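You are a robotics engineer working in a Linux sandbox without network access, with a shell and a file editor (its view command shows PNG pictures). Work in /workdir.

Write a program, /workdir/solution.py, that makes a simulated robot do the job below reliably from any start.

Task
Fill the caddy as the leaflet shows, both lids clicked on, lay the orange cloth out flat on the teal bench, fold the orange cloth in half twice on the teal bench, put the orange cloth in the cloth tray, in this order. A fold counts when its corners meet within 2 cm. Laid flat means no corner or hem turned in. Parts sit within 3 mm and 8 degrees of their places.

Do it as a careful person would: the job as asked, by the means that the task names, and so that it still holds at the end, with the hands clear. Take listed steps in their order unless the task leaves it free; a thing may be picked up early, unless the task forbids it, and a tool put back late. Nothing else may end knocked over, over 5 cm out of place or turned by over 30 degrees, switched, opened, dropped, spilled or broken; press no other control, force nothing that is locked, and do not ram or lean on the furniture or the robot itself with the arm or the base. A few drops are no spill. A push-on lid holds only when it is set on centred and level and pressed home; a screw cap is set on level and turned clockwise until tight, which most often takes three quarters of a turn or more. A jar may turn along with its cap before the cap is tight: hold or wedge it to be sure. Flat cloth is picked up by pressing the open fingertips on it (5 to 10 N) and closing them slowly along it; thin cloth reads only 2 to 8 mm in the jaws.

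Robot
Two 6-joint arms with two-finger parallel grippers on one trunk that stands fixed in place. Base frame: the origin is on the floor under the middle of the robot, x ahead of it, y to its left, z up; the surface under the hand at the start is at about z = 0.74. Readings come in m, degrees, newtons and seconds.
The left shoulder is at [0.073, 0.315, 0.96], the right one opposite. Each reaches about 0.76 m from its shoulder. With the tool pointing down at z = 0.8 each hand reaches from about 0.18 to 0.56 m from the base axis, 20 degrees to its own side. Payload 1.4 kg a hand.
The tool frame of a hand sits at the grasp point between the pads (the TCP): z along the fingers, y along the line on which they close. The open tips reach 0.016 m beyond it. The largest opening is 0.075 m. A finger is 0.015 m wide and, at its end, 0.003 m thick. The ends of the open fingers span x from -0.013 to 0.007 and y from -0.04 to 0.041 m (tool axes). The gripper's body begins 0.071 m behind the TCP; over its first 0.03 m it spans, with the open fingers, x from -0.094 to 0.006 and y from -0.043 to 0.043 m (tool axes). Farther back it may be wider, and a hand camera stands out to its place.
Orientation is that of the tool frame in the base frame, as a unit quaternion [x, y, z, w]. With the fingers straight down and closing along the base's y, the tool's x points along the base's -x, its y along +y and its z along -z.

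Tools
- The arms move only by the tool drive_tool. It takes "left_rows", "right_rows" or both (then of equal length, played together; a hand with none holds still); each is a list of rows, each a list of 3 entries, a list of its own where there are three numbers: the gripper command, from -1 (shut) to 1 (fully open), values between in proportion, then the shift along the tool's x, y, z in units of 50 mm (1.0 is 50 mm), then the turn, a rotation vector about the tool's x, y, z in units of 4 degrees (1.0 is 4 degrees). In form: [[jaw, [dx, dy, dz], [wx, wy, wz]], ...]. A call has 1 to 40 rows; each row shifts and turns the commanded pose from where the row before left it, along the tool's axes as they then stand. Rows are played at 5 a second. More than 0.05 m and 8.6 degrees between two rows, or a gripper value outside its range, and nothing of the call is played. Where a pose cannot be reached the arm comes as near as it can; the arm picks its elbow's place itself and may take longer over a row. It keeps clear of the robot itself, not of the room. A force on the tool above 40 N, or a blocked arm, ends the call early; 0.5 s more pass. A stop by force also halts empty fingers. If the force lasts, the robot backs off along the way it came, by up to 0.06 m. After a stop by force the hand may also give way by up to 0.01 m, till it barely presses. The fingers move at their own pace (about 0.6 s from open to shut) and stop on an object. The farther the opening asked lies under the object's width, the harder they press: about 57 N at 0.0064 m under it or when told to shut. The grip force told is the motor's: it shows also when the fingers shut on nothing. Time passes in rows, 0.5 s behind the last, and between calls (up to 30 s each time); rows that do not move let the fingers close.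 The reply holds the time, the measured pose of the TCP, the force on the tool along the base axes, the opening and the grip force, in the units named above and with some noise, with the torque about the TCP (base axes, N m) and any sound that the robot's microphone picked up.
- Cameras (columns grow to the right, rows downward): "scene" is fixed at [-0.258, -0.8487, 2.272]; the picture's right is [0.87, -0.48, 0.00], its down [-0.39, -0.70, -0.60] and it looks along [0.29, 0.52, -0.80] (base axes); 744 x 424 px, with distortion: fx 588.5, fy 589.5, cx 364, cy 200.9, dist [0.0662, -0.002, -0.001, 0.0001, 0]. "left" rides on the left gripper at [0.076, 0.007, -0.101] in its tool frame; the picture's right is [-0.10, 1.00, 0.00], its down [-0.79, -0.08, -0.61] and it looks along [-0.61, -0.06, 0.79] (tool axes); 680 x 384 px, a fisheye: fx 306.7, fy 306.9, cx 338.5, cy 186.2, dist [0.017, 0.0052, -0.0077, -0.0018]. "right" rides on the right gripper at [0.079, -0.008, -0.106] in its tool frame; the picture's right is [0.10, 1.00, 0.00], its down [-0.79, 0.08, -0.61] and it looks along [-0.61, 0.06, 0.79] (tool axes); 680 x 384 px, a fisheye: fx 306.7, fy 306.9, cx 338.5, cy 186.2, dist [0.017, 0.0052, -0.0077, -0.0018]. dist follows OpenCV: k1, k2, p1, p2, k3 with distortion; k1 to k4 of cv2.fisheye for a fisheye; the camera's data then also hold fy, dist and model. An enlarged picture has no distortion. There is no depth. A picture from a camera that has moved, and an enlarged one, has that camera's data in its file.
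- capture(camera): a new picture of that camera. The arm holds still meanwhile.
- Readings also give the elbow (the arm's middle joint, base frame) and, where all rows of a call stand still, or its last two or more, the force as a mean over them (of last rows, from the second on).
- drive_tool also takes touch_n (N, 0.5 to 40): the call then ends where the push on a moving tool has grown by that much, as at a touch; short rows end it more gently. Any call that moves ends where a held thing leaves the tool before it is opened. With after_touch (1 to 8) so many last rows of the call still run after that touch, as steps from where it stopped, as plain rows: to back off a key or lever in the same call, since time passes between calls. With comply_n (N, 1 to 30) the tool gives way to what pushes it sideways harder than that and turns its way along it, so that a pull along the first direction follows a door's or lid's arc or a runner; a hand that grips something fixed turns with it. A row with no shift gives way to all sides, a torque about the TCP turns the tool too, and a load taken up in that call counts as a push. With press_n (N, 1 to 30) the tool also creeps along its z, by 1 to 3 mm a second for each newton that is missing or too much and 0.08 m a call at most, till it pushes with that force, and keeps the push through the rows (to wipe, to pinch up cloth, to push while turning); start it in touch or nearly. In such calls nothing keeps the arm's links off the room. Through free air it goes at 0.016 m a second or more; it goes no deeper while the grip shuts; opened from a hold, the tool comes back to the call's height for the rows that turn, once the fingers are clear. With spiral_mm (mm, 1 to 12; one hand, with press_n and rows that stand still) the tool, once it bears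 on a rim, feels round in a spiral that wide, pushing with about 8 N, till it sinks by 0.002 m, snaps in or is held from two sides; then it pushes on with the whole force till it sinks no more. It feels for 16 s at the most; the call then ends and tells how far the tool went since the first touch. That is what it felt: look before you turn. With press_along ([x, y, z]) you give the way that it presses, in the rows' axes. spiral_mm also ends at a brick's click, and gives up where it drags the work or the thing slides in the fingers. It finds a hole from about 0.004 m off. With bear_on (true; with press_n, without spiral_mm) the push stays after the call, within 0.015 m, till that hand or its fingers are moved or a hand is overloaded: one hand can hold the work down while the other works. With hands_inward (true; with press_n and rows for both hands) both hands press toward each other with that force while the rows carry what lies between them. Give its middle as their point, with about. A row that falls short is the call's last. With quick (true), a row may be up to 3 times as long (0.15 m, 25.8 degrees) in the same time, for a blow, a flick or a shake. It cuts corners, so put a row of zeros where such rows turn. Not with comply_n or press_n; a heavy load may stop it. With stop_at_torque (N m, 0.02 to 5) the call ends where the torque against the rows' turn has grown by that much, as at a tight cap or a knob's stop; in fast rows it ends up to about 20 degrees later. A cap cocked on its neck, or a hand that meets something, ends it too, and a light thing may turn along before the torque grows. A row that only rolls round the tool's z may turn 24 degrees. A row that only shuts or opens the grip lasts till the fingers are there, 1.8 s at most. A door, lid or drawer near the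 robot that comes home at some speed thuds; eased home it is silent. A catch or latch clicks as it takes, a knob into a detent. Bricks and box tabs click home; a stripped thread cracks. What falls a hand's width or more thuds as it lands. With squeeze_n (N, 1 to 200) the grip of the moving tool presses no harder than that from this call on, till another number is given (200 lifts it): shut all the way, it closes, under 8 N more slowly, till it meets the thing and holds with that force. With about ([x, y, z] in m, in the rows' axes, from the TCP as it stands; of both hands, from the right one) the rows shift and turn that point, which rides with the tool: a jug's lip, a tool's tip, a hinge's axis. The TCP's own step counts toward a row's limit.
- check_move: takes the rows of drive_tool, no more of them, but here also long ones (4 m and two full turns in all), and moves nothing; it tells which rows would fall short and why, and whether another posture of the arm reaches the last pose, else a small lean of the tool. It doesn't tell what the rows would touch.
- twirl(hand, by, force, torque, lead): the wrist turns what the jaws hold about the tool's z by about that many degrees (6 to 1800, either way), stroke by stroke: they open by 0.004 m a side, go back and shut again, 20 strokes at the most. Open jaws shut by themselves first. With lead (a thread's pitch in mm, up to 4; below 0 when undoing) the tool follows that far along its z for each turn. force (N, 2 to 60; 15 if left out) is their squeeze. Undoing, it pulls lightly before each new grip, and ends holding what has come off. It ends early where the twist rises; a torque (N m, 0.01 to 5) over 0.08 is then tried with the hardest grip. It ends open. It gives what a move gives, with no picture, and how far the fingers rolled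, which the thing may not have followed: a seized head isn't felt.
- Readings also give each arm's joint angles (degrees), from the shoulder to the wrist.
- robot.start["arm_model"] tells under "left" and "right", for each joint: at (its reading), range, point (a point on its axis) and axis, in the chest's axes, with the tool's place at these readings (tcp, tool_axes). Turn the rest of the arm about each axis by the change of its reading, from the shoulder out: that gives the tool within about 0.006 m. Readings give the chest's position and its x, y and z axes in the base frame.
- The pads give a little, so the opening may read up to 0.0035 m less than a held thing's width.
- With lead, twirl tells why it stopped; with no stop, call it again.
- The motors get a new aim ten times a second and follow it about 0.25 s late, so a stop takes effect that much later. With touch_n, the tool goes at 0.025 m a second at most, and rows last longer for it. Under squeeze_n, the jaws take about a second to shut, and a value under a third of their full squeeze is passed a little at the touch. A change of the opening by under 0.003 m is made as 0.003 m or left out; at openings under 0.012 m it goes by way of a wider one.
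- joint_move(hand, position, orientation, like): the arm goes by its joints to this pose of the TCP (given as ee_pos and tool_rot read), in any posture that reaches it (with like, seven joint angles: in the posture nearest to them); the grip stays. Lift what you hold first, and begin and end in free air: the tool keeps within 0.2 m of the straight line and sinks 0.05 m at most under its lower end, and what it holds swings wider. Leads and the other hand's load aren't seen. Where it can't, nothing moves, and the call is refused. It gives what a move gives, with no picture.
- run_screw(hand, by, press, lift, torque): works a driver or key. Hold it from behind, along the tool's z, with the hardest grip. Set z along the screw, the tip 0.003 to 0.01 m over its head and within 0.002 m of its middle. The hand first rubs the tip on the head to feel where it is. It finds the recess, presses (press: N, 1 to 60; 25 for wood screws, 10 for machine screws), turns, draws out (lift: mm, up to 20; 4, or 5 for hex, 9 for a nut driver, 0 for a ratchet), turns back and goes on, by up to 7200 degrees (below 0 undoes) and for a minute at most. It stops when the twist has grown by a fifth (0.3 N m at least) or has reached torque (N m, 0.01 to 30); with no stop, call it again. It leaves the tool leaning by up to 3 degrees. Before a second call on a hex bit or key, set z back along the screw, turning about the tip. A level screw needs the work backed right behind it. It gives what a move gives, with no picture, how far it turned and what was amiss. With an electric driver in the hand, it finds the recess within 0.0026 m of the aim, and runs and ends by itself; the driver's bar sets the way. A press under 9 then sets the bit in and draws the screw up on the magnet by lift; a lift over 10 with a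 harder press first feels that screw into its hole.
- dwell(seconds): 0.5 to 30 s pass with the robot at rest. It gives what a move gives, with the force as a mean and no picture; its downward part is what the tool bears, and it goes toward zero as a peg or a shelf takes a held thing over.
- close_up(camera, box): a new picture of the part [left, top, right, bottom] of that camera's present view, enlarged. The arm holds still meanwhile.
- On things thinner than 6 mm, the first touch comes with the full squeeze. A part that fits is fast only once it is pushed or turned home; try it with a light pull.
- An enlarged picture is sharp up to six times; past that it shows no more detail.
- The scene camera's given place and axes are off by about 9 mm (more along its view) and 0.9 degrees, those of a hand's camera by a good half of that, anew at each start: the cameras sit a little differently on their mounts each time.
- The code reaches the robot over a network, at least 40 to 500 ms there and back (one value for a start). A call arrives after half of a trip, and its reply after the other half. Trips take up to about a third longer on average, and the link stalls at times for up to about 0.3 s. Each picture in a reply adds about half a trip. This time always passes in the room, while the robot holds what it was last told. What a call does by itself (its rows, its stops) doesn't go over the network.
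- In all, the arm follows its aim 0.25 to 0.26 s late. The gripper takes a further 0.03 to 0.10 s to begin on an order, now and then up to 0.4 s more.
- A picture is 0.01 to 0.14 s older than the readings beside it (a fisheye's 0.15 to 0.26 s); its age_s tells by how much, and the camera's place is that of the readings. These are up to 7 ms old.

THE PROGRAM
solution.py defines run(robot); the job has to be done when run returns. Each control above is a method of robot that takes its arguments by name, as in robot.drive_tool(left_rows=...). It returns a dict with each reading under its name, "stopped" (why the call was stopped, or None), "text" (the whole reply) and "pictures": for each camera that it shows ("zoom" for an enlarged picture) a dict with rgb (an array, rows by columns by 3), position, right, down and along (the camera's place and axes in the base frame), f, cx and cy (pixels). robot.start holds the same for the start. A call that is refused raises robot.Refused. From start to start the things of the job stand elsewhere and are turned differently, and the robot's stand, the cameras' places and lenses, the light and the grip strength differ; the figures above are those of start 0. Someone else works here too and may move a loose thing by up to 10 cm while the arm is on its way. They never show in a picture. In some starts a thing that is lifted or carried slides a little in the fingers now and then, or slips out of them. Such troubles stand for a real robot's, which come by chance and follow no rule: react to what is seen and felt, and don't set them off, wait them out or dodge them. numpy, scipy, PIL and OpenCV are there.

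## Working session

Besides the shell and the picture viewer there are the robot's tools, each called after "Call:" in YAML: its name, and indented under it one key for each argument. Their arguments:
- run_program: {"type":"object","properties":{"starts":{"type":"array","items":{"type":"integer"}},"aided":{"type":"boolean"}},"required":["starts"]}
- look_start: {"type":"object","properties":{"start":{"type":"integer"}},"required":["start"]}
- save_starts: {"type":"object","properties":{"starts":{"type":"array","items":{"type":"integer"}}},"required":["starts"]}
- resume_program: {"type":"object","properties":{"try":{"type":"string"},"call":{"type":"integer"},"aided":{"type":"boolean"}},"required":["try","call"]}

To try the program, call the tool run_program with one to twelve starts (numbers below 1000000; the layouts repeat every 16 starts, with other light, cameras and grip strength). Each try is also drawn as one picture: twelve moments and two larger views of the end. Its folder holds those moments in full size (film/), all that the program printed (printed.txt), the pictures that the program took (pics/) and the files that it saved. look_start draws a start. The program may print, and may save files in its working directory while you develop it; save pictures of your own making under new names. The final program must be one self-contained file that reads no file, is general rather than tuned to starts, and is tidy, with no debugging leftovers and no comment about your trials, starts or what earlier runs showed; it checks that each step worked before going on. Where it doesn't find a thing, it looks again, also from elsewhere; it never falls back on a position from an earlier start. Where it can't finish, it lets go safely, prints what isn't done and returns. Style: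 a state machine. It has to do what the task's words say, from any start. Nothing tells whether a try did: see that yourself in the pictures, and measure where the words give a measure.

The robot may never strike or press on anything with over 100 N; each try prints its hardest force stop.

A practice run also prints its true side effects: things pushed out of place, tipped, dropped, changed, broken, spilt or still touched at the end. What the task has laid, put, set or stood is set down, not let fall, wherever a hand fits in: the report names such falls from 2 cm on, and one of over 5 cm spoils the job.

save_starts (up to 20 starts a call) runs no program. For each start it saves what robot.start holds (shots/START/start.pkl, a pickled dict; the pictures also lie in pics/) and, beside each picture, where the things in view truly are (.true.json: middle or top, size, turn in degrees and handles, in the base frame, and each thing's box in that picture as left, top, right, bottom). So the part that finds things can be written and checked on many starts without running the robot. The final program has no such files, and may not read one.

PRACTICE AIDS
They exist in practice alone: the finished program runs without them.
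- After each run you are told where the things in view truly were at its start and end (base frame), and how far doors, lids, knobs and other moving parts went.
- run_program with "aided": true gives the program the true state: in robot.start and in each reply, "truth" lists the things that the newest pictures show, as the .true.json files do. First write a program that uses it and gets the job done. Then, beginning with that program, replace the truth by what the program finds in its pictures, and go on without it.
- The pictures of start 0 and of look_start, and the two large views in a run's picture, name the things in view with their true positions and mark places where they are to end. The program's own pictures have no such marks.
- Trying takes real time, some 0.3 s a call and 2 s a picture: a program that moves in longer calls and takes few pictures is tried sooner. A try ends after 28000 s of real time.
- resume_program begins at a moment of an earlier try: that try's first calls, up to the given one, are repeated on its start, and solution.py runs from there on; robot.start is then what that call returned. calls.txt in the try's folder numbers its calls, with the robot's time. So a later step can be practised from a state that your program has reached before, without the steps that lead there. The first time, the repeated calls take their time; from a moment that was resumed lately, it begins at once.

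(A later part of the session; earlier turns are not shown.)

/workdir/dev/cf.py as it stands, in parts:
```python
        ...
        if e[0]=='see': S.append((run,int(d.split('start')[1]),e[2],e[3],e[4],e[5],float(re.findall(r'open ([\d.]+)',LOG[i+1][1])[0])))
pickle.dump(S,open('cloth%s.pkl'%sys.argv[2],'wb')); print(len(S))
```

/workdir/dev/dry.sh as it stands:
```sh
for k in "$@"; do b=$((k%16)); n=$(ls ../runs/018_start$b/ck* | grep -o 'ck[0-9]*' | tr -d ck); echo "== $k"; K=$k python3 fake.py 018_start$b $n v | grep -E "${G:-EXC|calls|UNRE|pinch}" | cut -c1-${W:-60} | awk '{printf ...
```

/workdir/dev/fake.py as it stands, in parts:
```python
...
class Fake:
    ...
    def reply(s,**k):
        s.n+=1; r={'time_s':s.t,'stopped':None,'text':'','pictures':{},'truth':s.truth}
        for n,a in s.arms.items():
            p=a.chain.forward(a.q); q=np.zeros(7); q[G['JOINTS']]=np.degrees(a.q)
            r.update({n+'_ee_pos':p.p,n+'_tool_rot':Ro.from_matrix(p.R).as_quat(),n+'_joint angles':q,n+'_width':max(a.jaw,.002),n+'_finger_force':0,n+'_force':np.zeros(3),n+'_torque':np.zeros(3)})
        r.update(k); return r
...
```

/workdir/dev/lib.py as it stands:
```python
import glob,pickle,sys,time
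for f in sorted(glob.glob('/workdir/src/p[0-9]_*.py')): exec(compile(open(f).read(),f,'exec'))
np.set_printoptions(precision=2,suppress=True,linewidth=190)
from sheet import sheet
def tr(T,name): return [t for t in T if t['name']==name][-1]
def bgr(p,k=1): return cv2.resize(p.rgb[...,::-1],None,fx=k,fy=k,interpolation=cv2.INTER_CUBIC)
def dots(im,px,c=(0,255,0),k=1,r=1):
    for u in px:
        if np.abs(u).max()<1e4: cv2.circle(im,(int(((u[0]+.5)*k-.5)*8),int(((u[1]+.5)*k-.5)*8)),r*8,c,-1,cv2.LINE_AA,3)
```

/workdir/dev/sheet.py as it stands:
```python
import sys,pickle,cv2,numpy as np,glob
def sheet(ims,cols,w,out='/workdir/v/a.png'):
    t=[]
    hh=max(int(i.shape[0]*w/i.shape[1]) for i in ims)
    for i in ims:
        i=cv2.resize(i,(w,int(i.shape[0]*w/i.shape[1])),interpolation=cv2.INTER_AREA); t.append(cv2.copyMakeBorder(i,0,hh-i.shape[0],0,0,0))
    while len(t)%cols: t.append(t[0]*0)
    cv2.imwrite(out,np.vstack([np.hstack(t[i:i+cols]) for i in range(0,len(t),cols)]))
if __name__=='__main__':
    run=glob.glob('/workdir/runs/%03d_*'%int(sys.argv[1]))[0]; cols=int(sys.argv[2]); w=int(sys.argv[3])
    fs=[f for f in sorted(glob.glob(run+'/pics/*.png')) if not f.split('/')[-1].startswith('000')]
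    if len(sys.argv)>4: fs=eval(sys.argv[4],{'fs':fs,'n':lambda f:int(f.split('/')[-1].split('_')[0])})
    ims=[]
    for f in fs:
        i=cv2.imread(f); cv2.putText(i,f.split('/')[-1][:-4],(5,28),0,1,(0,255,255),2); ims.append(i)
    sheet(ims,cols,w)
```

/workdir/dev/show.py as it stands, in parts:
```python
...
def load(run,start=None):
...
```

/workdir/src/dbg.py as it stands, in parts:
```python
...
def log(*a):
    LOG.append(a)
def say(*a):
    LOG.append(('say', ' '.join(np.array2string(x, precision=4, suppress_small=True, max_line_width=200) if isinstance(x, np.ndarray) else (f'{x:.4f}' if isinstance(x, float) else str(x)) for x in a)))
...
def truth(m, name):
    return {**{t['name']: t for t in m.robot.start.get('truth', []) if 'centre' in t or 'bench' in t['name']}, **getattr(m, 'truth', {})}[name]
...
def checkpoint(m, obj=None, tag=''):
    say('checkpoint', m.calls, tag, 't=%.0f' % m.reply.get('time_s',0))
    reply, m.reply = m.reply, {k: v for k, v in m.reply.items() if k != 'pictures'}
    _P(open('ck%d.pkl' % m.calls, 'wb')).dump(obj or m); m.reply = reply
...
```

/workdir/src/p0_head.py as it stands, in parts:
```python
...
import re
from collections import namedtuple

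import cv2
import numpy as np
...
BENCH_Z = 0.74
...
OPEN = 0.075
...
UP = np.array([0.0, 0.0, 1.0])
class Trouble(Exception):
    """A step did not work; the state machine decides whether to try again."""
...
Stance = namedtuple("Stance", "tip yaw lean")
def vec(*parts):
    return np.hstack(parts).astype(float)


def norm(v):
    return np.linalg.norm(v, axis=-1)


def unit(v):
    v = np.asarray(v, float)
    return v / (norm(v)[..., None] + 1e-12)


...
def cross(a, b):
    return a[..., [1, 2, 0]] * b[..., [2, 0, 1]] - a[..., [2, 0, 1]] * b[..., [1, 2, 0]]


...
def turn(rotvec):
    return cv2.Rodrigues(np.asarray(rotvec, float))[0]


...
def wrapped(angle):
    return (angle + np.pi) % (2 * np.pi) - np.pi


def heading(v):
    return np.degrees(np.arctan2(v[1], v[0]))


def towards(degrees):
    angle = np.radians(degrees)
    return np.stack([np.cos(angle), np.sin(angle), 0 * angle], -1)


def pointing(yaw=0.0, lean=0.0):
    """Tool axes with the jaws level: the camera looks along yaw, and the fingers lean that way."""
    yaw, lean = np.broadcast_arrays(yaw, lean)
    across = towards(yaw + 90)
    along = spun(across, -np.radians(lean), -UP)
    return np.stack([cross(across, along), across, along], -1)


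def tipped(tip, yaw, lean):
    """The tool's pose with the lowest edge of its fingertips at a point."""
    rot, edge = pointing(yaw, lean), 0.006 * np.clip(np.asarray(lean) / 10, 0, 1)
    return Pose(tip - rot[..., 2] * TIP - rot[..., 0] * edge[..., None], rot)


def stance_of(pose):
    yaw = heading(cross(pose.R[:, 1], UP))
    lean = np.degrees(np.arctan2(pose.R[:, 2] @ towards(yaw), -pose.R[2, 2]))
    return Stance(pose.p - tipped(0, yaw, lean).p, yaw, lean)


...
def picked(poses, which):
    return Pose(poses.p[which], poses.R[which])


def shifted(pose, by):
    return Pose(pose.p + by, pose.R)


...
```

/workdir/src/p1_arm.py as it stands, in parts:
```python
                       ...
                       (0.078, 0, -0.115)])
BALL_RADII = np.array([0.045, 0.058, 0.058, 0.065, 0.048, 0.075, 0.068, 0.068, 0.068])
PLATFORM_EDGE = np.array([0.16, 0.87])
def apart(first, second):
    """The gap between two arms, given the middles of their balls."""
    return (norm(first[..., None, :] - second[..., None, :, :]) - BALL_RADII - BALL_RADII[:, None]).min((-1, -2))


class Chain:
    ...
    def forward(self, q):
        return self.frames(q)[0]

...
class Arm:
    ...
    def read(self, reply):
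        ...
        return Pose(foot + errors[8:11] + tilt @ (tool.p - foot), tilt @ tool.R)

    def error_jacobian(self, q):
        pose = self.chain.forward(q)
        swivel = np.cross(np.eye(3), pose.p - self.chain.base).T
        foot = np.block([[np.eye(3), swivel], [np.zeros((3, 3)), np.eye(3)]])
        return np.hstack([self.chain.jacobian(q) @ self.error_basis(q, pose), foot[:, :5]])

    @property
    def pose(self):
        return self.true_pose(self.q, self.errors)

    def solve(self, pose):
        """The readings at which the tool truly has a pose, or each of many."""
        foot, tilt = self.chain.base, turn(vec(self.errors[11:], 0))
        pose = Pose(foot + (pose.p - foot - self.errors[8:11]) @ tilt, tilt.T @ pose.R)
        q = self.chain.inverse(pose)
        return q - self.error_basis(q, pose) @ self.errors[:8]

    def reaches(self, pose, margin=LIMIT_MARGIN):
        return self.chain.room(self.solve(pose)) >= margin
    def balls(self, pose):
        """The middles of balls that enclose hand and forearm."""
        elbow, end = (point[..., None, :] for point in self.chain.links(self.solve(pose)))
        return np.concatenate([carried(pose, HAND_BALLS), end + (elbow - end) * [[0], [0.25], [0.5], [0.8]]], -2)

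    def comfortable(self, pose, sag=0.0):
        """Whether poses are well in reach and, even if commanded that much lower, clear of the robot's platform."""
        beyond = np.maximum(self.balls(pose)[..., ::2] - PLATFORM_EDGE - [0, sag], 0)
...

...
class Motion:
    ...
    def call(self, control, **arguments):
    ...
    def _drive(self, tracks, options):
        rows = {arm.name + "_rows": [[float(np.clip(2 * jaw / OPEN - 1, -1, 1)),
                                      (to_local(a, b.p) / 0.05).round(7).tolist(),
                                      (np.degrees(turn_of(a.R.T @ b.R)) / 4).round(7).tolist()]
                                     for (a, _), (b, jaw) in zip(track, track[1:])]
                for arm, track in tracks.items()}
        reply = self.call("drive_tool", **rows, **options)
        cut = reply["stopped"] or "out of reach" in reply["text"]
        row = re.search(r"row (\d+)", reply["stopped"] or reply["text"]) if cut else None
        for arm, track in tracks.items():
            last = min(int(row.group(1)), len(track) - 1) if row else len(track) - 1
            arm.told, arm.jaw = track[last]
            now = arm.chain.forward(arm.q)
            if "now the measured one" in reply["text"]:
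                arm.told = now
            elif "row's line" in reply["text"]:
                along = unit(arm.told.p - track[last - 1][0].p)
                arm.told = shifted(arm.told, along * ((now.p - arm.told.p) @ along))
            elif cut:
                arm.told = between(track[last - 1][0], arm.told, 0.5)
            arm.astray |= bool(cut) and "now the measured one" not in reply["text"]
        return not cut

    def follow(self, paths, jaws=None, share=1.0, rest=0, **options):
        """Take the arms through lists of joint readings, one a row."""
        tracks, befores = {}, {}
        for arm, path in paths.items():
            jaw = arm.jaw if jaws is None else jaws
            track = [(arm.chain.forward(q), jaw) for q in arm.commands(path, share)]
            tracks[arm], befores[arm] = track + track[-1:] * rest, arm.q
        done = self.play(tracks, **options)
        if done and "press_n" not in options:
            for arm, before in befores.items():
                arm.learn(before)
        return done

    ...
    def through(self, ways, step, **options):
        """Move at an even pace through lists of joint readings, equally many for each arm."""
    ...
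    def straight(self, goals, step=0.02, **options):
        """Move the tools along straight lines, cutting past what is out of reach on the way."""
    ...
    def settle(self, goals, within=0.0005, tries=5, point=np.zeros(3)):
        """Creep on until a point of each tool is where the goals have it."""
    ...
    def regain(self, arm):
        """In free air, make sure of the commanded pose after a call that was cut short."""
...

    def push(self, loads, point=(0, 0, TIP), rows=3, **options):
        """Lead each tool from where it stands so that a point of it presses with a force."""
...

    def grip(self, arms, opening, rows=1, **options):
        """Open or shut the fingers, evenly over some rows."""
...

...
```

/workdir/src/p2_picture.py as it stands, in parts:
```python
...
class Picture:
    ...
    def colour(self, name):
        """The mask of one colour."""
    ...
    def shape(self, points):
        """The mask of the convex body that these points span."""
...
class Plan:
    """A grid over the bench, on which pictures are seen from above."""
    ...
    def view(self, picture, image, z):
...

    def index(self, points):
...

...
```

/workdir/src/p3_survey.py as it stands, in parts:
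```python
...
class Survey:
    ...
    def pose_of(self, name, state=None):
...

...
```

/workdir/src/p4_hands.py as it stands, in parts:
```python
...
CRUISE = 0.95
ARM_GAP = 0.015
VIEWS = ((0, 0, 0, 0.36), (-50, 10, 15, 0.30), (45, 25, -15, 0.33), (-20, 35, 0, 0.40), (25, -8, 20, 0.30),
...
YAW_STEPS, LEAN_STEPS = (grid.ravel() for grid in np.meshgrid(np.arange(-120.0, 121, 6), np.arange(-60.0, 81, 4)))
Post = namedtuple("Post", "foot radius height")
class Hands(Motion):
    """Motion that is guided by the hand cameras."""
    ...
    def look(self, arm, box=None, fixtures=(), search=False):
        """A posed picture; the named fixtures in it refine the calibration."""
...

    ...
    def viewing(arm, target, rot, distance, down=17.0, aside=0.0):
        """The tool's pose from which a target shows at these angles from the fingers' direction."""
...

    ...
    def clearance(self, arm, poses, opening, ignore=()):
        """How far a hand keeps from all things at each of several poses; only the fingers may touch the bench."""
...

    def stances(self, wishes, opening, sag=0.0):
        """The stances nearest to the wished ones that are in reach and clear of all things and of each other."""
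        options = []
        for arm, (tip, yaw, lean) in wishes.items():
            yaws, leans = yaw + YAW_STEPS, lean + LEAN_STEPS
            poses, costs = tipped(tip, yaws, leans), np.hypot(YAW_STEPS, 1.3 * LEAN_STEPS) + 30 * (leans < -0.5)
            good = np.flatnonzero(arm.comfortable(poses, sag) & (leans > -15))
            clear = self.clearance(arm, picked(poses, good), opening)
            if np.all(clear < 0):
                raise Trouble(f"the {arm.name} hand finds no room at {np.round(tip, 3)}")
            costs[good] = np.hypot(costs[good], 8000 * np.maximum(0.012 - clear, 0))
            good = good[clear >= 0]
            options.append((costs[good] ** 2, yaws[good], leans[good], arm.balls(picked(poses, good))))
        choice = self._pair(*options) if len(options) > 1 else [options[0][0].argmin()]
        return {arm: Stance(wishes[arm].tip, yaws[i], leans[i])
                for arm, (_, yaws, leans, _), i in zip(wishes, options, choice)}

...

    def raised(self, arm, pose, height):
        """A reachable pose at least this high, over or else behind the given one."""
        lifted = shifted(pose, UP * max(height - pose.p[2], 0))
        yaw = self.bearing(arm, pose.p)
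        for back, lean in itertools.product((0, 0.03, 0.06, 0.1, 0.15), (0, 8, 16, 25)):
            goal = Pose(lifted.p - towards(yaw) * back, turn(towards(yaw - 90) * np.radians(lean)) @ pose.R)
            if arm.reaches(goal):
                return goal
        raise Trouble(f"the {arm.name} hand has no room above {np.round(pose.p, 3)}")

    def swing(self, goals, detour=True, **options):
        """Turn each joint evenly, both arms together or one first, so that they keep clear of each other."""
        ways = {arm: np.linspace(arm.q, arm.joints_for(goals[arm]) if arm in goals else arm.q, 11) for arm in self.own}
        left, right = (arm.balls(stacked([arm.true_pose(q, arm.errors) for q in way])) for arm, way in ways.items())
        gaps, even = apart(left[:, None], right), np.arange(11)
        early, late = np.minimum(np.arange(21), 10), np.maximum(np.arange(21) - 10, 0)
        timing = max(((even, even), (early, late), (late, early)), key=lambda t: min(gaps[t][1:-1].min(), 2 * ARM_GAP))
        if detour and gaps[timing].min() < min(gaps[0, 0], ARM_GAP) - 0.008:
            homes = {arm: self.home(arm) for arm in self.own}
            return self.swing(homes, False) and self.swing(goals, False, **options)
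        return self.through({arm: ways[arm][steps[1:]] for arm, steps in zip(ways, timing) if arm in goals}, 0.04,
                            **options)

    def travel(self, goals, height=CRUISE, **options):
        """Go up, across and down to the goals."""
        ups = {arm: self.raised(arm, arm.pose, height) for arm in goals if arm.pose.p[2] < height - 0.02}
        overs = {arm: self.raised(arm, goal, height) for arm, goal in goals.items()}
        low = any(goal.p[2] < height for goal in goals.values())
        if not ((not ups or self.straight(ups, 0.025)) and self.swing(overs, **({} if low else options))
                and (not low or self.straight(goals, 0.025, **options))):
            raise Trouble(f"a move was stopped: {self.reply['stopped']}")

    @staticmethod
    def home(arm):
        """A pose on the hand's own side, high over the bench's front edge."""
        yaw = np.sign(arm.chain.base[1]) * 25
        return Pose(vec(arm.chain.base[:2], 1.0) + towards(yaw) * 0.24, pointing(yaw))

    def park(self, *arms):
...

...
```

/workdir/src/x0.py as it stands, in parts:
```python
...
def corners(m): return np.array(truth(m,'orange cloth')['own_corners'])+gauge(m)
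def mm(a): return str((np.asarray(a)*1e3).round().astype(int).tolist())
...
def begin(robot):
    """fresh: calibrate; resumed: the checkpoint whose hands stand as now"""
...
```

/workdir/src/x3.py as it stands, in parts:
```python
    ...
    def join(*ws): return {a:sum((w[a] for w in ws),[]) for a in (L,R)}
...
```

```bash
cd /workdir; python3 - <<'E'
import re
p='src/p1_arm.py'; s=open(p).read()
s=s.replace("BALL_RADII = np.array([0.045, 0.058, 0.058, 0.065, 0.048, 0.075, 0.068, 0.068, 0.068])","BALL_RADII = np.array([0.045, 0.058, 0.058, 0.078, 0.05, 0.075, 0.07, 0.075, 0.082])")
s=s.replace("[[0], [0.25], [0.5], [0.8]]","[[0], [0.28], [0.56], [0.85]]")
open(p,'w').write(s)
E
cd dev; cat > ff.py <<'E'
from lib import *
class R: start=pickle.load(open('/workdir/shots/0/start.pkl','rb'))
m=Hands(R); L,Rr=m.left,m.right
def place(X,Y): m.survey.state[38:44]=X-.005,Y+.26,0,X-.105,Y-.4,0; m.posts={'b':Post(vec(X,Y+.192,.746),.021,.1),'d':Post(vec(X,Y+.236,.746),.016,.09)}
def pair(mid,way,half,flips=(0,0),op=.05):
    w={L:Stance(mid+towards(way)*half,(way+180*flips[0])%360-180,0),Rr:Stance(mid-towards(way)*half,(way+180+180*flips[1])%360-180,0)}
    try: st=m.stances(w,op)
    except Trouble: return 99,99
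    return max(abs(st[a].yaw-w[a].yaw) for a in st),max(s.lean for s in st.values())
for X,Y in ((.54,0),(.54,.1),(.54,.2),(.44,.1)):
    place(X,Y); print(X,Y)
    for th in (-65,-50,-35,35,50,65):
        out=[]
        for cx in (.36,.40):
            c=vec(cx,Y-.1,.741); d=towards(180+th if th>0 else th)
            one=min((tuple(np.max([pair(p,w,.135,f,o) for p,w,o in ((vec(.42,c[1:]),90,.05),(c-d*.185+UP*.17,90+th,0),(c+d*.075+UP*.01,90+th,.045))],0)),f) for f in itertools.product((0,1),repeat=2))
            two=[pair(c+UP*z,90+th-90*np.sign(th),.055,f,.065) for f in ((0,0),) for z in (0,.17)]
            out.append('%.2f one %2.0f/%2.0f %s two '%(cx,*one[0],one[1])+' '.join('%2.0f/%2.0f'%t for t in two))
        print('  %3d'%th,' || '.join(out))
    print('  lay2',[pair(vec(x,Y-.1,z),90,.055,(0,0),.045) for x,z in ((.58,.91),(.5,.91),(.4,.741),(.3,.75))])
E
python3 ff.py | sed 's/np.float64//g'
```

```text
0.54 0
  -65 0.36 one 36/36 (1, 0) two  0/36  0/36 || 0.40 one 36/44 (1, 0) two  0/36  0/36
  -50 0.36 one 24/36 (1, 0) two  6/36  6/36 || 0.40 one 36/40 (1, 0) two  6/36 12/36
  -35 0.36 one 30/24 (0, 0) two 18/36 18/40 || 0.40 one 36/36 (0, 0) two 18/40 12/52
   35 0.36 one 36/40 (0, 1) two  6/36 24/36 || 0.40 one 36/44 (0, 1) two 24/36 36/40
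   50 0.36 one 54/40 (1, 1) two  0/36  6/36 || 0.40 one 36/44 (0, 1) two  0/36 18/36
   65 0.36 one 54/40 (1, 1) two  0/36  0/36 || 0.40 one 36/44 (0, 1) two  0/36  0/36
  lay2 [((24.0), (48.0)), ((6.0), (36.0)), ((0.0), (36.0)), ((0.0), (36.0))]
0.54 0.1
  -65 0.36 one 18/20 (1, 0) two  0/36  0/36 || 0.40 one 24/28 (1, 0) two  0/36  0/36
  -50 0.36 one  0/16 (1, 0) two  0/36  0/36 || 0.40 one 12/12 (0, 0) two  0/36 12/36
  -35 0.36 one  6/ 4 (0, 0) two  6/36 18/36 || 0.40 one  6/ 4 (0, 0) two  6/40 30/36
   35 0.36 one 48/44 (0, 1) two  6/36 18/36 || 0.40 one 48/52 (0, 1) two  6/40 30/36
   50 0.36 one 66/48 (1, 1) two  0/36  0/36 || 0.40 one 42/56 (0, 1) two  0/36 12/36
   65 0.36 one 54/48 (1, 1) two  0/36  0/36 || 0.40 one 42/56 (0, 1) two  0/36  0/36
  lay2 [((24.0), (44.0)), ((0.0), (36.0)), ((0.0), (36.0)), ((0.0), (36.0))]
0.54 0.2
  -65 0.36 one 12/24 (1, 0) two  0/36  0/36 || 0.40 one 18/24 (1, 0) two  0/36  0/36
  -50 0.36 one  0/12 (1, 0) two  0/36  6/36 || 0.40 one  0/12 (1, 0) two  0/36 18/36
  -35 0.36 one  6/ 4 (1, 0) two  6/36 24/36 || 0.40 one  6/ 4 (1, 0) two 24/36 36/40
   35 0.36 one 60/56 (0, 0) two 18/36 18/40 || 0.40 one 60/64 (0, 0) two 18/40 12/52
   50 0.36 one 99/99 (0, 0) two  6/36  6/36 || 0.40 one 60/68 (0, 1) two  6/36 12/36
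   65 0.36 one 99/99 (0, 0) two  0/36  0/36 || 0.40 one 48/76 (0, 1) two  0/36  0/36
  lay2 [((24.0), (48.0)), ((6.0), (36.0)), ((0.0), (36.0)), ((0.0), (36.0))]
0.44 0.1
  -65 0.36 one 18/20 (1, 0) two  0/36  0/36 || 0.40 one 24/28 (1, 0) two  0/36  0/36
  -50 0.36 one  0/16 (1, 0) two  0/36  0/36 || 0.40 one 12/12 (0, 0) two  0/36 12/36
  -35 0.36 one  6/ 4 (0, 0) two  6/36 18/36 || 0.40 one  6/ 4 (0, 0) two  6/40 30/36
   35 0.36 one 48/44 (0, 1) two  6/36 18/36 || 0.40 one 48/52 (0, 1) two  6/40 30/36
   50 0.36 one 66/48 (1, 1) two  0/36  0/36 || 0.40 one 42/56 (0, 1) two  0/36 12/36
   65 0.36 one 54/48 (1, 1) two  0/36  0/36 || 0.40 one 42/56 (0, 1) two  0/36  0/36
  lay2 [((24.0), (44.0)), ((0.0), (36.0)), ((0.0), (36.0)), ((0.0), (36.0))]
```

```bash
cd /workdir; python3 - <<'E'
import json
for s in (1,13):
    T=json.load(open(f'shots/{s}/pics/000_scene.true.json'))['things']
    for t in T:
        if 'bench' in t['name'] or (s==1 and ('tray' in t['name'] or 'orange' in t['name'])): print({k:v for k,v in t.items() if k!='box'})
E
cat runs/024_start20/say.txt | cut -c1-170 | tail -32
```

```text
{'name': 'orange cloth', 'centre': [0.488, -0.067, 0.758], 'corners': [[0.423, 0.065, 0.742], [0.363, -0.075, 0.741], [0.546, -0.141, 0.768], [0.587, -0.048, 0.75]], 'top_z': 0.81, 'own_corners': [[0.516, -0.044, 0.741], [0.54, -0.117, 0.741], [0.363, -0.075, 0.741], [0.423, 0.065, 0.742]], 'lies_open': 0.31}
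{'name': 'teal bench', 'top': [0.54, 0.0, 0.74], 'size': [1.26, 0.59], 'yaw': -90.0}
{'name': 'cloth tray', 'top': [0.435, -0.4, 0.744], 'size': [0.223, 0.223], 'yaw': -90.0}
{'name': 'teal bench', 'top': [0.44, 0.1, 0.74], 'size': [1.26, 0.59], 'yaw': -90.0}
  half ['89/89 4 2', '101/98 -3 0', '113/103 -5 4']
  laid 0.0018 0.0024 [[264, 49, 764], [267, -150, 767]] yaw [-31, 76] [-14.  70.]
r0 61 open 0.7900 top 0.7680 [[554, 86, 741], [534, -179, 742], [255, -123, 741], [243, 78, 741]]
  area 0.84 sides [226, 304, 276, 299]
checkpoint 61  t=0
  side 3 [7, 31, 18, 7]
 pinch left 70 -89 20 w 2.8 at [539, 67] miss [-3, 1, -2] [-14, 3, -2]
 pinch right 70 -47 0 w 2.2 at [260, 61] miss [1, -2, -2] [3, -1, -2]
  half ['138/133 -3 1']
  laid 0.0019 0.0022 [[261, 76, 765], [262, -179, 763]] yaw [-30, 41] [-1. 41.]
r1 86 open 0.9600 top 0.7550 [[237, 97, 741], [545, 98, 741], [535, -209, 751], [232, -198, 752]]
  area 1.02 sides [304, 298, 304, 302]
checkpoint 86  t=0
 pinch left 95 -90 0 w 2.5 at [391, 82] miss [-1, 0, -1] [1, 0, -1]
 pinch right 95 90 0 w 2.3 at [387, -192] miss [-2, 0, -3] [-2, 0, -3]
  ends [[302, 88, 748], [300, -188, 748]] [(0.0018, -90, 0), (0.0022, 90, 0)]
fold1 109 open 0.5000 top 0.7530 [[442, 107, 741], [443, 104, 741], [432, -205, 751], [435, -208, 747]]
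  area 0.53 sides [320, 146, 308, 150]
fold1 gaps [3, 6, 309, 312, 312, 315]
checkpoint 109  t=0
 pinch right 119 0 0 w 2.2 at [365, -49] miss [1, -1, -2] [1, -1, -3]
  ends [[363, -172, 744]] [(0.0022, 0, 0)]
fold2 131 open 0.3000 top 0.7960 [[352, 57, 741], [438, -49, 741], [430, -46, 743], [313, -44, 741]]
  area 0.29 sides [162, 153, 172, 113]
fold2 gaps [9, 108, 117, 125, 129, 136]
checkpoint 131  t=0
  cut stopped in row 14 (right hand): th [np.float64(0.0)]
 pinch right 142 0 0 w 2.3 at [372, -153] miss [2, 0, -2] [3, 2, -2]
  ends [385, -428, 760] 0.0023
tray 151 open 0.3100 top 0.7890 [[365, -228, 770], [438, -352, 746], [456, -362, 752], [271, -248, 753]]
  area 0.31 sides [197, 118, 246, 128]
tray gaps [21, 98, 146, 163, 197, 217]
```

```bash
cd /workdir/dev; cat > ch.py <<'E'
from lib import *
S=sum((pickle.load(open('cloth%s.pkl'%k,'rb')) for k in sys.argv[1]),[])
def ordered(quad):
    d=quad-quad.mean(0); q=quad[np.argsort(np.arctan2(d[:,1],d[:,0]))]
    return np.roll(q,-np.argmin((q+np.roll(q,-1,0))[:,0]),0)
F=[];Yl=[];N=[]
for run,s,tag,o,q,c,op in S:
    if tag[0]!='r': continue
    q=ordered(q); d=norm(q[:,None]-c[None,:,:2]); who,miss=d.argmin(1),d.min(1)
    pl=Plan(o.min(0)-.05,o.max(0)+.05,.002); mask=np.zeros(pl.xy.shape[:2],np.uint8); cv2.fillPoly(mask,[np.int32(np.rint(pl.index(o)))[:,::-1]],1)
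    cov=np.array([[mask[norm(pl.xy-t)<r].mean() for t in q] for r in (.025,.05)])
    f=[];y=[]
    for k in range(4):
        j=(k+1)%4; a,b=q[k],q[j]; u=unit(b-a); n=vec(u[1],-u[0]); t=(o-a)@u/norm(b-a); h=(o-a)@n; hh=h[(t>.05)&(t<.95)&(h>-.04)]
        f.append([abs(norm(b-a)-.3)*1e3,max(hh.max(),0)*1e3,np.abs(hh).mean()*1e3,np.maximum(cov[0,[k,j]]-.28,0).sum()*100,np.abs(cov[1,[k,j]]-.26).sum()*100])
        y.append(max(miss[k],miss[j])*1e3+(0 if (who[k]-who[j])%2 else 50))
    F.append(f);Yl.append(y);N.append((run,s,tag,op))
F=np.array(F);Yl=np.array(Yl); from scipy.optimize import nnls
w=nnls(np.c_[F.reshape(-1,5),np.ones(Yl.size)],np.minimum(Yl,40).ravel())[0]; print(w)
for name,W in (('fit',w[:5]),('len+bulge',[.5,1,0,0,0]),('mix',[.3,.3,.5,.5,.2])):
    k=(F@W).argmin(1); got=Yl[np.arange(len(k)),k]; print(name,len(k),'bad',(got>20).sum(),'best bad',(Yl.min(1)>20).sum(),'mean',got.clip(0,40).mean(),Yl.min(1).clip(0,40).mean(),np.bincount(k),[(N[i][1:],k[i],Yl[i].round()) for i in np.flatnonzero((got>20)&(Yl.min(1)<20))][:5])
E
python3 ch.py A | sed 's/np.int64//g;s/array//g'
```

```text
[0.22 0.16 0.55 0.   0.12 7.85]
fit 48 bad 5 best bad 3 mean 11.976110179844406 9.616287974039865 [ 6  5  4 33] [((20, 'r0', 0.79), (1), ([31., 31., 18.,  7.])), ((4, 'r3', 0.77), (2), ([ 9., 28., 28.,  9.]))]
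len+bulge 48 bad 8 best bad 3 mean 13.579758730397325 9.616287974039865 [ 7  8  4 29] [((18, 'r0', 0.76), (1), ([31., 31., 12.,  9.])), ((2, 'r0', 0.79), (1), ([30., 30., 13., 10.])), ((2, 'r0', 0.8), (1), ([47., 47., 22.,  5.])), ((20, 'r0', 0.79), (1), ([31., 31., 18.,  7.])), ((4, 'r3', 0.77), (2), ([ 9., 28., 28.,  9.]))]
mix 48 bad 6 best bad 3 mean 12.004994878253447 9.616287974039865 [12  7  2 27] [((0, 'r1', 0.92), (0), ([24., 44., 44., 14.])), ((20, 'r0', 0.79), (1), ([31., 31., 18.,  7.])), ((4, 'r3', 0.77), (2), ([ 9., 28., 28.,  9.]))]
```

```bash
cd /workdir; python3 - <<'E'
p='src/p4_hands.py'; s=open(p).read()
a=s.index("    def stances("); b=s.index("    def raised(")
s=s[:a]+'''    def stances(self, wishes, opening, sag=0.0, gap=ARM_GAP):
        """The stances nearest to the wished ones that are in reach and clear of all things and of each other."""
        options = []
        for arm, (tip, yaw, lean) in wishes.items():
            yaws, leans = yaw + YAW_STEPS, lean + LEAN_STEPS
            poses, costs = tipped(tip, yaws, leans), np.hypot(YAW_STEPS, 1.3 * LEAN_STEPS) + 30 * (leans < -0.5)
            good = np.flatnonzero(arm.comfortable(poses, sag) & (leans > -15))
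            clear = self.clearance(arm, picked(poses, good), opening)
            if np.all(clear < 0):
                raise Trouble(f"the {arm.name} hand finds no room at {np.round(tip, 3)}")
            costs[good] = np.hypot(costs[good], 8000 * np.maximum(0.012 - clear, 0))
            good = good[clear >= 0]
            options.append((costs[good] ** 2, yaws[good], leans[good], arm.balls(picked(poses, good))))
        choice = self._pair(*options, gap) if len(options) > 1 else [options[0][0].argmin()]
        return {arm: Stance(wishes[arm].tip, yaws[i], leans[i])
                for arm, (_, yaws, leans, _), i in zip(wishes, options, choice)}

    @staticmethod
    def _pair(first, second, gap):
        """The cheapest pair of two arms' options in which they keep clear of each other."""
        order = np.argsort(first[0][:, None] + second[0], axis=None)
        for start in range(0, min(len(order), 100000), 2000):
            i, j = np.divmod(order[start:start + 2000], len(second[0]))
            clear = np.flatnonzero(apart(first[3][i], second[3][j]) > gap)
            if len(clear):
                return i[clear[0]], j[clear[0]]
        raise Trouble("the hands would meet")

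    def _course(self, ways, gap):
        """Joint readings along lists of wished stances, and the index of the wish that each is on its way to."""
        knots = {arm: np.array([vec(*stance) for stance in (arm.stance, *way)]) for arm, way in ways.items()}
        for way in knots.values():
            way[:, 3] = np.unwrap(way[:, 3], period=360)
        lengths = np.max([norm(np.diff(way, axis=0) * [1, 1, 1, 0.002, 0.002]) for way in knots.values()], 0)
        paths, legs, last = {arm: [] for arm in ways}, [], {arm: way[0] for arm, way in knots.items()}
        for i, length in enumerate(lengths):
            for part in np.linspace(0, 1, int(length / 0.04) + 2)[1:]:
                wishes = {arm: way[i] + (way[i + 1] - way[i]) * part for arm, way in knots.items()}
                stay = 0.0 if (i, part) == (len(lengths) - 1, 1) else 0.3
                wishes = {arm: Stance(wish[:3], *(wish + (last[arm] - wish) * stay)[3:]) for arm, wish in wishes.items()}
                for arm, stance in self.stances(wishes, max(arm.jaw for arm in ways), gap=gap).items():
                    last[arm] = vec(*stance)
                    paths[arm].append(arm.solve(tipped(*stance)))
                legs.append(i)
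        return paths, legs

    def sweep(self, ways, step=0.015, **options):
        """Take the fingertips through lists of wished stances, with more room if the robot finds the arms too near."""
        for gap in ARM_GAP + np.array([0.0, 0.015, 0.03]):
            paths, legs = self._course(ways, gap)
            if self.through(paths, step, **options):
                return
            if self.reply["stopped"]:
                break
            leg = legs[np.argmin(sum(norm(path - arm.q) for arm, path in paths.items()))]
            ways, step = {arm: way[leg:] for arm, way in ways.items()}, step * 0.7
        raise Trouble(f"a move was stopped: {self.reply['stopped'] or 'out of reach'}")

'''+s[b:]
s=s.replace('''        ups = {arm: self.raised(arm, arm.pose, height) for arm in goals if arm.pose.p[2] < height - 0.02}
        overs = {arm: self.raised(arm, goal, height) for arm, goal in goals.items()}
        low = any(goal.p[2] < height for goal in goals.values())
        if not ((not ups or self.straight(ups, 0.025)) and self.swing(overs, **({} if low else options))
                and (not low or self.straight(goals, 0.025, **options))):
            raise Trouble(f"a move was stopped: {self.reply['stopped']}")
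''','''        overs = {arm: self.raised(arm, goal, height) for arm, goal in goals.items()}
        low = any(goal.p[2] < height for goal in goals.values())
        for pace in (0.025, 0.015, 0.01):
            ups = {arm: self.raised(arm, arm.pose, height) for arm in goals if arm.pose.p[2] < height - 0.02}
            if ((not ups or self.straight(ups, pace)) and self.swing(overs, 1.6 * pace, **({} if low else options))
                    and (not low or self.straight(goals, pace, **options))):
                return
            if self.reply["stopped"]:
                break
        raise Trouble(f"a move was stopped: {self.reply['stopped'] or 'out of reach'}")
''')
s=s.replace("def swing(self, goals, detour=True, **options):","def swing(self, goals, step, detour=True, **options):")
s=s.replace("return self.swing(homes, False) and self.swing(goals, False, **options)","return self.swing(homes, step, False) and self.swing(goals, step, False, **options)")
s=s.replace("if arm in goals}, 0.04,\n","if arm in goals}, step,\n")
s=s.replace("ARM_GAP = 0.015","ARM_GAP = 0.012")
open(p,'w').write(s)
p='src/p1_arm.py'; s=open(p).read()
s=s.replace('''    def solve(self, pose):''','''    @property
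    def stance(self):
        return stance_of(self.pose)

    def solve(self, pose):''')
s=s.replace('''        for arm, path in paths.items():
            jaw = arm.jaw''','''        for arm, path in paths.items():
            self.regain(arm)
            jaw = arm.jaw''')
s=s.replace('''            now = arm.chain.forward(arm.q)
            self.call("joint_move", hand=arm.name, position=now.p.tolist(),
                      orientation=Rotation.from_matrix(now.R).as_quat().tolist())
            arm.told, arm.astray = now, False
''','''            now, arm.astray = arm.chain.forward(arm.q), False
            with suppress(Trouble):
                self.call("joint_move", hand=arm.name, position=now.p.tolist(),
                          orientation=Rotation.from_matrix(now.R).as_quat().tolist())
                arm.told = now
''')
open(p,'w').write(s)
p='src/p0_head.py'; s=open(p).read()
s=s.replace("from collections import namedtuple\n","from collections import namedtuple\nfrom contextlib import suppress\n")
open(p,'w').write(s)
E
cat > src/p7_cloth.py <<'E'


# --------------------------------------------------------------------- cloth

CLOTH = 0.305
ZONE = Plan((0.13, -0.65), (0.8, 0.5), 0.002)
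SKEW = 40.0
LONG_LAY = ((0.347, 0.31), (0.317, 0.28), (0.062, 0.045), (0.027, 0.033), (0.0, 0.025))
SHORT_LAY = ((0.26, 0.17), (0.22, 0.14), (0.16, 0.115), (0.04, 0.025), (0.0, 0.012))


def on_bench(xy):
    xy = np.asarray(xy)[..., :2]
    return np.concatenate([xy, np.full_like(xy[..., :1], BENCH_Z)], -1)


class Shape:
    """The cloth's outline from above. Its tips and sides count from the near left corner and the near side."""

    def __init__(self, outline):
        self.outline = on_bench(outline)
        self.area = cv2.contourArea(np.float32(outline))
        quads = on_bench(list(itertools.combinations(cv2.convexHull(np.float32(outline))[:, 0].astype(float), 4)))
        tips = quads[cross(quads[:, 2] - quads[:, 0], quads[:, 3] - quads[:, 1])[:, 2].argmax()]
        self.tips = np.roll(tips, -np.argmin((tips + np.roll(tips, -1, 0))[:, 0]), 0)
        self.flaws, lines = np.zeros(4), []
        for i, (a, b) in enumerate(zip(self.tips, np.roll(self.tips, -1, 0))):
            length, out = norm(b - a), cross(unit(b - a), UP)
            part, bulge = (self.outline - a) @ (b - a) / length ** 2, (self.outline - a) @ out
            near = (np.abs(part - 0.5) < 0.45) & (bulge > -0.04)
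            middle = near & (np.abs(part - 0.5) < 0.33)
            if middle.sum() < 5:
                raise Trouble("the cloth's outline is not clear")
            self.flaws[i] = 0.4 * abs(length - CLOTH) + 0.3 * max(bulge[near].max(), 0) + np.abs(bulge[near]).mean()
            slope, offset = np.polyfit(part[middle], bulge[middle], 1)
            lines.append((a + out * offset, b - a + out * slope))
        self.corners = np.array([a + u * cross(b - a, v)[2] / cross(u, v)[2]
                                 for (a, u), (b, v) in zip(lines, lines[-1:] + lines)])
        self.middles = (self.corners + np.roll(self.corners, -1, 0)) / 2
        self.lengths = norm(self.corners - np.roll(self.corners, -1, 0))
        self.centre = self.corners.mean(0)
        self.spans = ((self.outline - self.centre) @ unit(self.corners - self.centre).T).max(0)

    def within(self, tip, depth):
        """A point that far inside a tip."""
        return tip + unit(self.outline[norm(self.outline - tip) < 0.04].mean(0) - tip) * depth


class Cloth:
    """Spreads, folds and stows the cloth."""

    def __init__(self, hands):
        self.hands = hands
        self.both = hands.left, hands.right

    @property
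    def tray(self):
        return self.hands.survey.pose_of("tray")

    @property
    def site(self):
        """The middle of the free stretch of bench between tray and caddy."""
        return vec(np.clip(self.tray.p[0] + 0.01, 0.39, 0.43), self.tray.p[1] + 0.305, BENCH_Z)

    def _viewpoint(self, arm, target, alone):
        side = np.sign(arm.chain.base[1])
        for lean, distance, yaw in itertools.product((5, 10, 15, 20, 25, 30, 40), (0.44, 0.40), (55, 70, 40, 20, 0)):
            goal = self.hands.viewing(arm, target, pointing(-side * yaw, lean), distance, down=24)
            if arm.comfortable(goal) and (alone or np.all((arm.balls(goal)[:, 1] - target[1]) * side > BALL_RADII)):
                return goal
        raise Trouble("there is no view of the cloth")

    def see(self, target, arms=None):
        """The cloth's shape, from pictures with the fingers open and shut."""
        hands, arms = self.hands, arms or self.both
        hands.travel({arm: self._viewpoint(arm, target, len(arms) == 1) for arm in arms}, 0.88, jaws=OPEN, rest=1)
        pictures = [hands.look(arm) for arm in arms]
        hands.grip(arms, 0.0)
        pictures += [hands.look(arm) for arm in arms]
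        orange, teal, blue = (np.max([ZONE.view(picture, picture.colour(name), BENCH_Z + 0.002)
                                      for picture in pictures], 0) > 0.5 for name in ("orange", "teal", "blue"))
        outlines = cv2.findContours(np.uint8(orange & ~teal & ~blue), cv2.RETR_EXTERNAL, cv2.CHAIN_APPROX_NONE)[0]
        outline = max(outlines, key=cv2.contourArea, default=None)
        if outline is None or cv2.contourArea(outline) * ZONE.cell ** 2 < 0.05 * CLOTH ** 2:
            raise Trouble("the cloth was not found")
        return Shape(ZONE.place(outline[:, 0, ::-1]))

    def pinch(self, spots, opening):
        """Press the open fingertips on the cloth at (point, yaw) and close them along it."""
        hands = self.hands
        stances = hands.stances({arm: Stance(point + UP * 0.001, yaw, 0) for arm, (point, yaw) in spots.items()},
                                opening, sag=0.03)
        overs = hands.stances({arm: stance._replace(tip=stance.tip + UP * 0.08) for arm, stance in stances.items()},
                              opening)
        hands.travel({arm: tipped(*stance) for arm, stance in overs.items()}, 0.86, jaws=opening)
        hovers = {arm: shifted(tipped(*stance), UP * 0.012) for arm, stance in stances.items()}
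        hands.straight(hovers, 0.012, rest=1)
        hands.settle(hovers, 0.0015, 2)
        hands.straight({arm: tipped(*stance) for arm, stance in stances.items()}, 0.004)
        loose = list(spots)
        for _ in range(6):
            if loose:
                hands.push({arm: -6 * UP for arm in loose})
            if hands.grip(spots, 0.0, int(max(arm.jaw for arm in spots) / 0.005) + 1) and hands.grip(spots, 0.0, 2):
                break
            loose = [arm for arm in spots if arm.name in (hands.reply["stopped"] or "")]
        self.check_hold(spots)

    @staticmethod
    def check_hold(arms):
        if any(not 0.0008 < arm.width < 0.02 for arm in arms):
            raise Trouble("the cloth is not in the fingers")

    def release(self, arms, opening=0.04):
        self.hands.grip(arms, opening, 4)
        self.hands.sweep({arm: [arm.stance._replace(tip=arm.stance.tip + UP * 0.07)] for arm in arms})

    def line(self):
        """The middle, the heading and the length of the line from the right fingertips to the left."""
        left, right = (arm.stance.tip for arm in self.both)
        return (left + right) / 2, heading(left - right), norm(left - right)

    def swing(self, stops, length, step=0.015):
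        """Carry the line between the hands through stops: (its middle, its heading, the two hands' yaws)."""
        self.hands.sweep({arm: [Stance(middle + towards(way) * length * side, yaws[i], 0) for middle, way, yaws in stops]
                          for i, (arm, side) in enumerate(zip(self.both, (0.5, -0.5)))}, step, rest=1)
        self.check_hold(self.both)

    def hoist(self, top, way, yaws, length):
        """Lift the cloth off the bench, then turn it in the air."""
        middle, first, _ = self.line()
        held, spin = np.array([arm.stance.yaw for arm in self.both]), np.degrees(wrapped(np.radians(way - first)))
        aloft = vec((middle + top)[:2] / 2, top[2] - 0.25 * (top[2] - BENCH_Z))
        self.swing([(middle + UP * 0.05, first, held), (aloft, first, held)]
                   + [(top, first + spin * part, held + (yaws - held) * part) for part in (1 / 3, 2 / 3, 1)], length, 0.02)

    def spread(self, shape, side, profile=LONG_LAY, step=0.015):
        """Take up one side by its corners, stretch it, and lay the cloth down by dragging it over the bench."""
        ends = shape.tips[[side, (side + 1) % 4]][::-1 if side == 2 else 1]
        spin = np.degrees(wrapped(np.radians(90 - heading(ends[0] - ends[1]))))
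        self.pinch({arm: (shape.within(end, 0.018), yaw - spin / 2)
                    for arm, end, yaw in zip(self.both, ends, (-45, 45))}, 0.05)
        yaws = np.clip([arm.stance.yaw + spin for arm in self.both], -100, 100)
        top, easy, length = self.site + UP * 0.32, np.array([-30.0, 30.0]), self.line()[2]
        self.hoist(top, 90, easy, length)
        while length < CLOTH - 0.028 and length - self.line()[2] < 0.01:
            length = min(length + 0.024, CLOTH - 0.028)
            self.swing([(top, 90, easy)], length, 0.02)
        way = towards(0 if side == 2 else 180)
        end = self.site + way * 0.137
        self.swing([(end - way * min(back, 0.3 if side == 2 else 1) + UP * height, 90, easy if height > 0.1 else yaws)
                    for back, height in profile], self.line()[2], step)
        self.release(self.both)

    def fold(self, ends, flips, opening, crease, way, profile=SHORT_LAY, stretch=0.003):
        """Take the cloth up by the two ends of its middle line and lay it down, dragging this crease along way."""
        first, last = heading(ends[0] - ends[1]), way + (90 if np.cos(np.radians(way)) > 0 else -90)
        self.pinch({arm: (end, first + flip) for arm, end, flip in zip(self.both, ends, flips)}, opening)
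        stops = [(crease - towards(way) * back + UP * height, last, last + np.array(flips)) for back, height in profile]
        length = self.line()[2] + stretch
        self.hoist(*stops[0], length)
        self.swing(stops[1:], length, 0.012)
        self.release(self.both)

    @staticmethod
    def middle_line(shape, side, depth):
        """Points within the middles of a side and its opposite; the one for the left hand first."""
        ends = shape.middles[[side, (side + 2) % 4]]
        ends = ends[np.argsort(-ends[:, 1])]
        return ends + unit(ends[::-1] - ends) * np.reshape(depth, (-1, 1))

    def fold_once(self, shape, **options):
        """The packet is laid askew, so that the two hands can take its short middle line side by side."""
        centre = vec(max(self.tray.p[0] - 0.015, 0.38), np.clip(0, self.site[1], self.site[1] + 0.045), BENCH_Z)
        self.fold(self.middle_line(shape, 1, 0.015), (0, 0), 0.05, centre + towards(SKEW - 90) * CLOTH / 4, SKEW - 90,
                  **options)
        return centre

    def fold_twice(self, shape, opening=0.06, depths=(0.022, 0.016), **options):
        side = int(np.argmax(shape.lengths[:2] + shape.lengths[2:]))
        centre = vec(max(self.tray.p[0] - 0.06, 0.37), np.clip(0, self.site[1] - 0.07, self.site[1] + 0.06), BENCH_Z)
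        self.fold(self.middle_line(shape, side, depths), (-180, 0), opening, centre + towards(180) * CLOTH / 4, 180,
                  **options)
        return centre
E
cat > src/x5.py <<'E'
def seen(m,C,target,tag,arms=None):
    if 'FAKE' in globals():
        try: C.see(target,arms)
        except Trouble as e:
            if 'not found' not in str(e) and 'not clear' not in str(e): raise
        q=corners(m) if tag=='heap' else m.model
        if tag=='heap': q=np.array(truth(m,'orange cloth')['corners'])
        d=q-q.mean(0); q=q[np.argsort(np.arctan2(d[:,1],d[:,0]))]
        return Shape(np.vstack([np.linspace(q[i-1],q[i],100) for i in range(4)])[:,:2])
    s=C.see(target,arms); t=truth(m,'orange cloth'); c=corners(m)
    log('see',m.calls,tag,s.outline[:,:2],s.tips[:,:2],c); d=np.sort(norm(c[:,None]-c[None])[np.triu_indices(4,1)])
    say(tag,m.calls,'open',t['lies_open'],'top',t['top_z'],'A%.2f'%(s.area/CLOTH**2),'len',mm(s.lengths),'span',mm(s.spans),'miss',mm(norm(s.tips[:,None,:2]-c[None,:,:2]).min(1)),'gaps',mm(d[:2] if 'fold1' in tag else d[-2:] if tag[0]!='r' else d[:1]))
    return s
def rect(m,p,hx,hy,yaw=0): m.model=p+np.array([[1,1,0],[1,-1,0],[-1,-1,0],[-1,1,0.]])*[hx,hy,0]@turn(UP*np.radians(yaw)).T
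_pinch=Cloth.pinch
def _p(self,spots,opening):
    try: _pinch(self,spots,opening)
    finally: say('  pinch',self.hands.calls,*['%s %.0f/%.0f/%.0f w%.1f %s'%(a.name[0],y,*a.stance[1:],a.width*1e3,mm(a.stance.tip-p)) for a,(p,y) in spots.items()])
Cloth.pinch=_p
_rel=Cloth.release
def _r(self,arms,*a,**k):
    say('  drop',self.hands.calls,*['%s %.0f/%.0f w%.1f %s'%(a.name[0],*a.stance[1:],a.width*1e3,mm(a.stance.tip)) for a in arms]); _rel(self,arms,*a,**k)
Cloth.release=_r
def film(m,arms):
    if 'FAKE' not in globals():
        for a in arms: m.look(a)
def stow(m,C,s,style):
    R=m.right; tray=C.tray.p; m.park(m.left)
    if style=='C': p=s.within(s.tips[1],.028); way=heading(s.tips[1]-s.centre)%360; ahead=.08
    if style=='K': p=s.within(s.tips[1],.035); way=heading(s.tips[1]-s.centre)%360; ahead=.072
    if style=='E': way=heading(s.middles[1]-s.centre)%360; p=s.middles[1]-towards(way)*.018; ahead=.058
    last=270 if style=='E' else 225; off=-180 if style!='E' else -270
    C.pinch({R:(p,way+off)},.06); end=tray+towards(last)*(ahead+.008); gate=end-towards(last)*.27
    stops=[(p+towards(way)*.01+UP*.015,way)]
    if style!='E': stops+=[((p+gate)/2+UP*.02,way),(gate+UP*.03,way)]
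    else: stops+=[(gate+UP*.03,last)]
    stops+=[(gate+towards(last)*.04+UP*.045,last),(end-towards(last)*.1+UP*.045,last),(end-towards(last)*.02+UP*.025,last),(end+UP*.018,last)]
    m.sweep({R:[Stance(q,w+off,0) for q,w in stops]},.012,rest=1); C.release((R,)); rect(m,tray,.075,.075)
V1=((.37,.31),(.35,.275),(.25,.25),(.04,.04),(0,.025))
PLANS={0:(0,'C',.06),2:(1,'K',.06),4:(2,'E',.06),8:(0,'E',.07),12:(1,'C',.07),15:(2,'K',.07),
       16:(2,'C',.05),18:(0,'K',.05),20:(1,'E',.05),24:(1,'C',.06),28:(2,'K',.06),31:(0,'E',.06)}
def work(robot):
    m=begin(robot); lay,how,op=PLANS[m.variant]; say(m.variant,lay,how,op); C=Cloth(m); site=C.site; fake='FAKE' in globals()
    opts=[{},{'profile':V1},{'step':.04}][lay]
    s=seen(m,C,site,'heap'); side=0
    for n in range(6):
        try: C.spread(s,side,**opts)
        except Trouble as e: say('TROUBLE',e,m.calls); C.release(C.both)
        rect(m,site,.15,.15); s=seen(m,C,site,'r%d'%n); checkpoint(m)
        if (n==1 if fake else s.area>.95*CLOTH**2 and s.spans.min()>.203): break
        side=int(np.argmin(s.flaws-[0,0,-.002,.002])); say('  side',side,mm(s.flaws))
    c=C.fold_once(s); rect(m,c,.15,.075,SKEW); s=seen(m,C,c,'fold1'); checkpoint(m)
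    kw={'opening':op}
    if how=='K':
        side=int(np.argmax(s.lengths[:2]+s.lengths[2:])); c=vec(max(C.tray.p[0]-.06,.37),np.clip(0,site[1]-.07,site[1]+.06),BENCH_Z)
    c=C.fold_twice(s,**kw); rect(m,c,.075,.075); s=seen(m,C,c,'fold2'); checkpoint(m)
    stow(m,C,s,how if how!='K' else 'C'); seen(m,C,C.tray.p,'tray',(m.right,))
E
cd src; ./build.sh dbg.py x0.py x5.py; cd ../dev; G="EXC|calls|UNRE|pinch|drop|TROU" W=100 bash dry.sh 12 15
```

```text
== 12
calls 104 t 245 |   pinch 45 l -53/-29/-1 w2.0 [-5, 6, -15] r 37/49/21 w2.0 [-14, -7, -7] |   drop 52 l -13/-0 w2.0 [293, 40, 765] r 65/0 w2.0 [293, -236, 765] |   pinch 68 l -90/-83/32 w2.0 [-15, 13, -30] r 0/-30/1 w2.0 [-5, -12, -15] |   drop 73 l 7/-0 w2.0 [293, 41, 765] r 60/-0 w2.0 [293, -236, 765] |   pinch 89 l 90/78/2 w2.0 [-10, 10, -18] r 90/90/-1 w2.0 [-11, -3, -11] |   drop 91 l 4/32 w2.0 [565, -19, 752] r 40/-0 w2.0 [346, -203, 752] |   pinch 107 l -50/-50/30 w2.0 [-19, 20, -22] r 130/130/32 w2.0 [-8, -4, -16] |   drop 110 l -90/24 w2.0 [294, 33, 752] r 90/28 w2.0 [293, -108, 752] |   pinch 127 r 45/45/-1 w2.0 [-4, -4, -9] |   drop 129 r 45/-0 w2.0 [359, -465, 758] | 
== 15
EXC Trouble('the right hand finds no room at [0.178 0.026 0.88 ]') | calls 56 t 124 |   pinch 43 l -42/-60/24 w2.0 [-17, 13, -14] r 48/18/-1 w2.0 [-4, -4, -12] |   drop 49 l -66/-0 w2.0 [253, 146, 765] r 48/-0 w2.0 [253, -131, 765] |   pinch 65 l -90/-90/26 w2.0 [-13, 8, -21] r 0/66/17 w2.0 [-7, -16, -21] |   drop 68 l 0/-8 w2.0 [253, 146, 765] r 94/-0 w2.0 [253, -131, 765] |   pinch 84 l 90/90/2 w2.0 [-10, 7, -12] r 90/90/-1 w2.0 [-7, -5, -11] | EXC Trouble('the right hand finds no room at [0.178 0.026 0.88 ]') [('work', 1418), ('fold_once', 12 | 
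```

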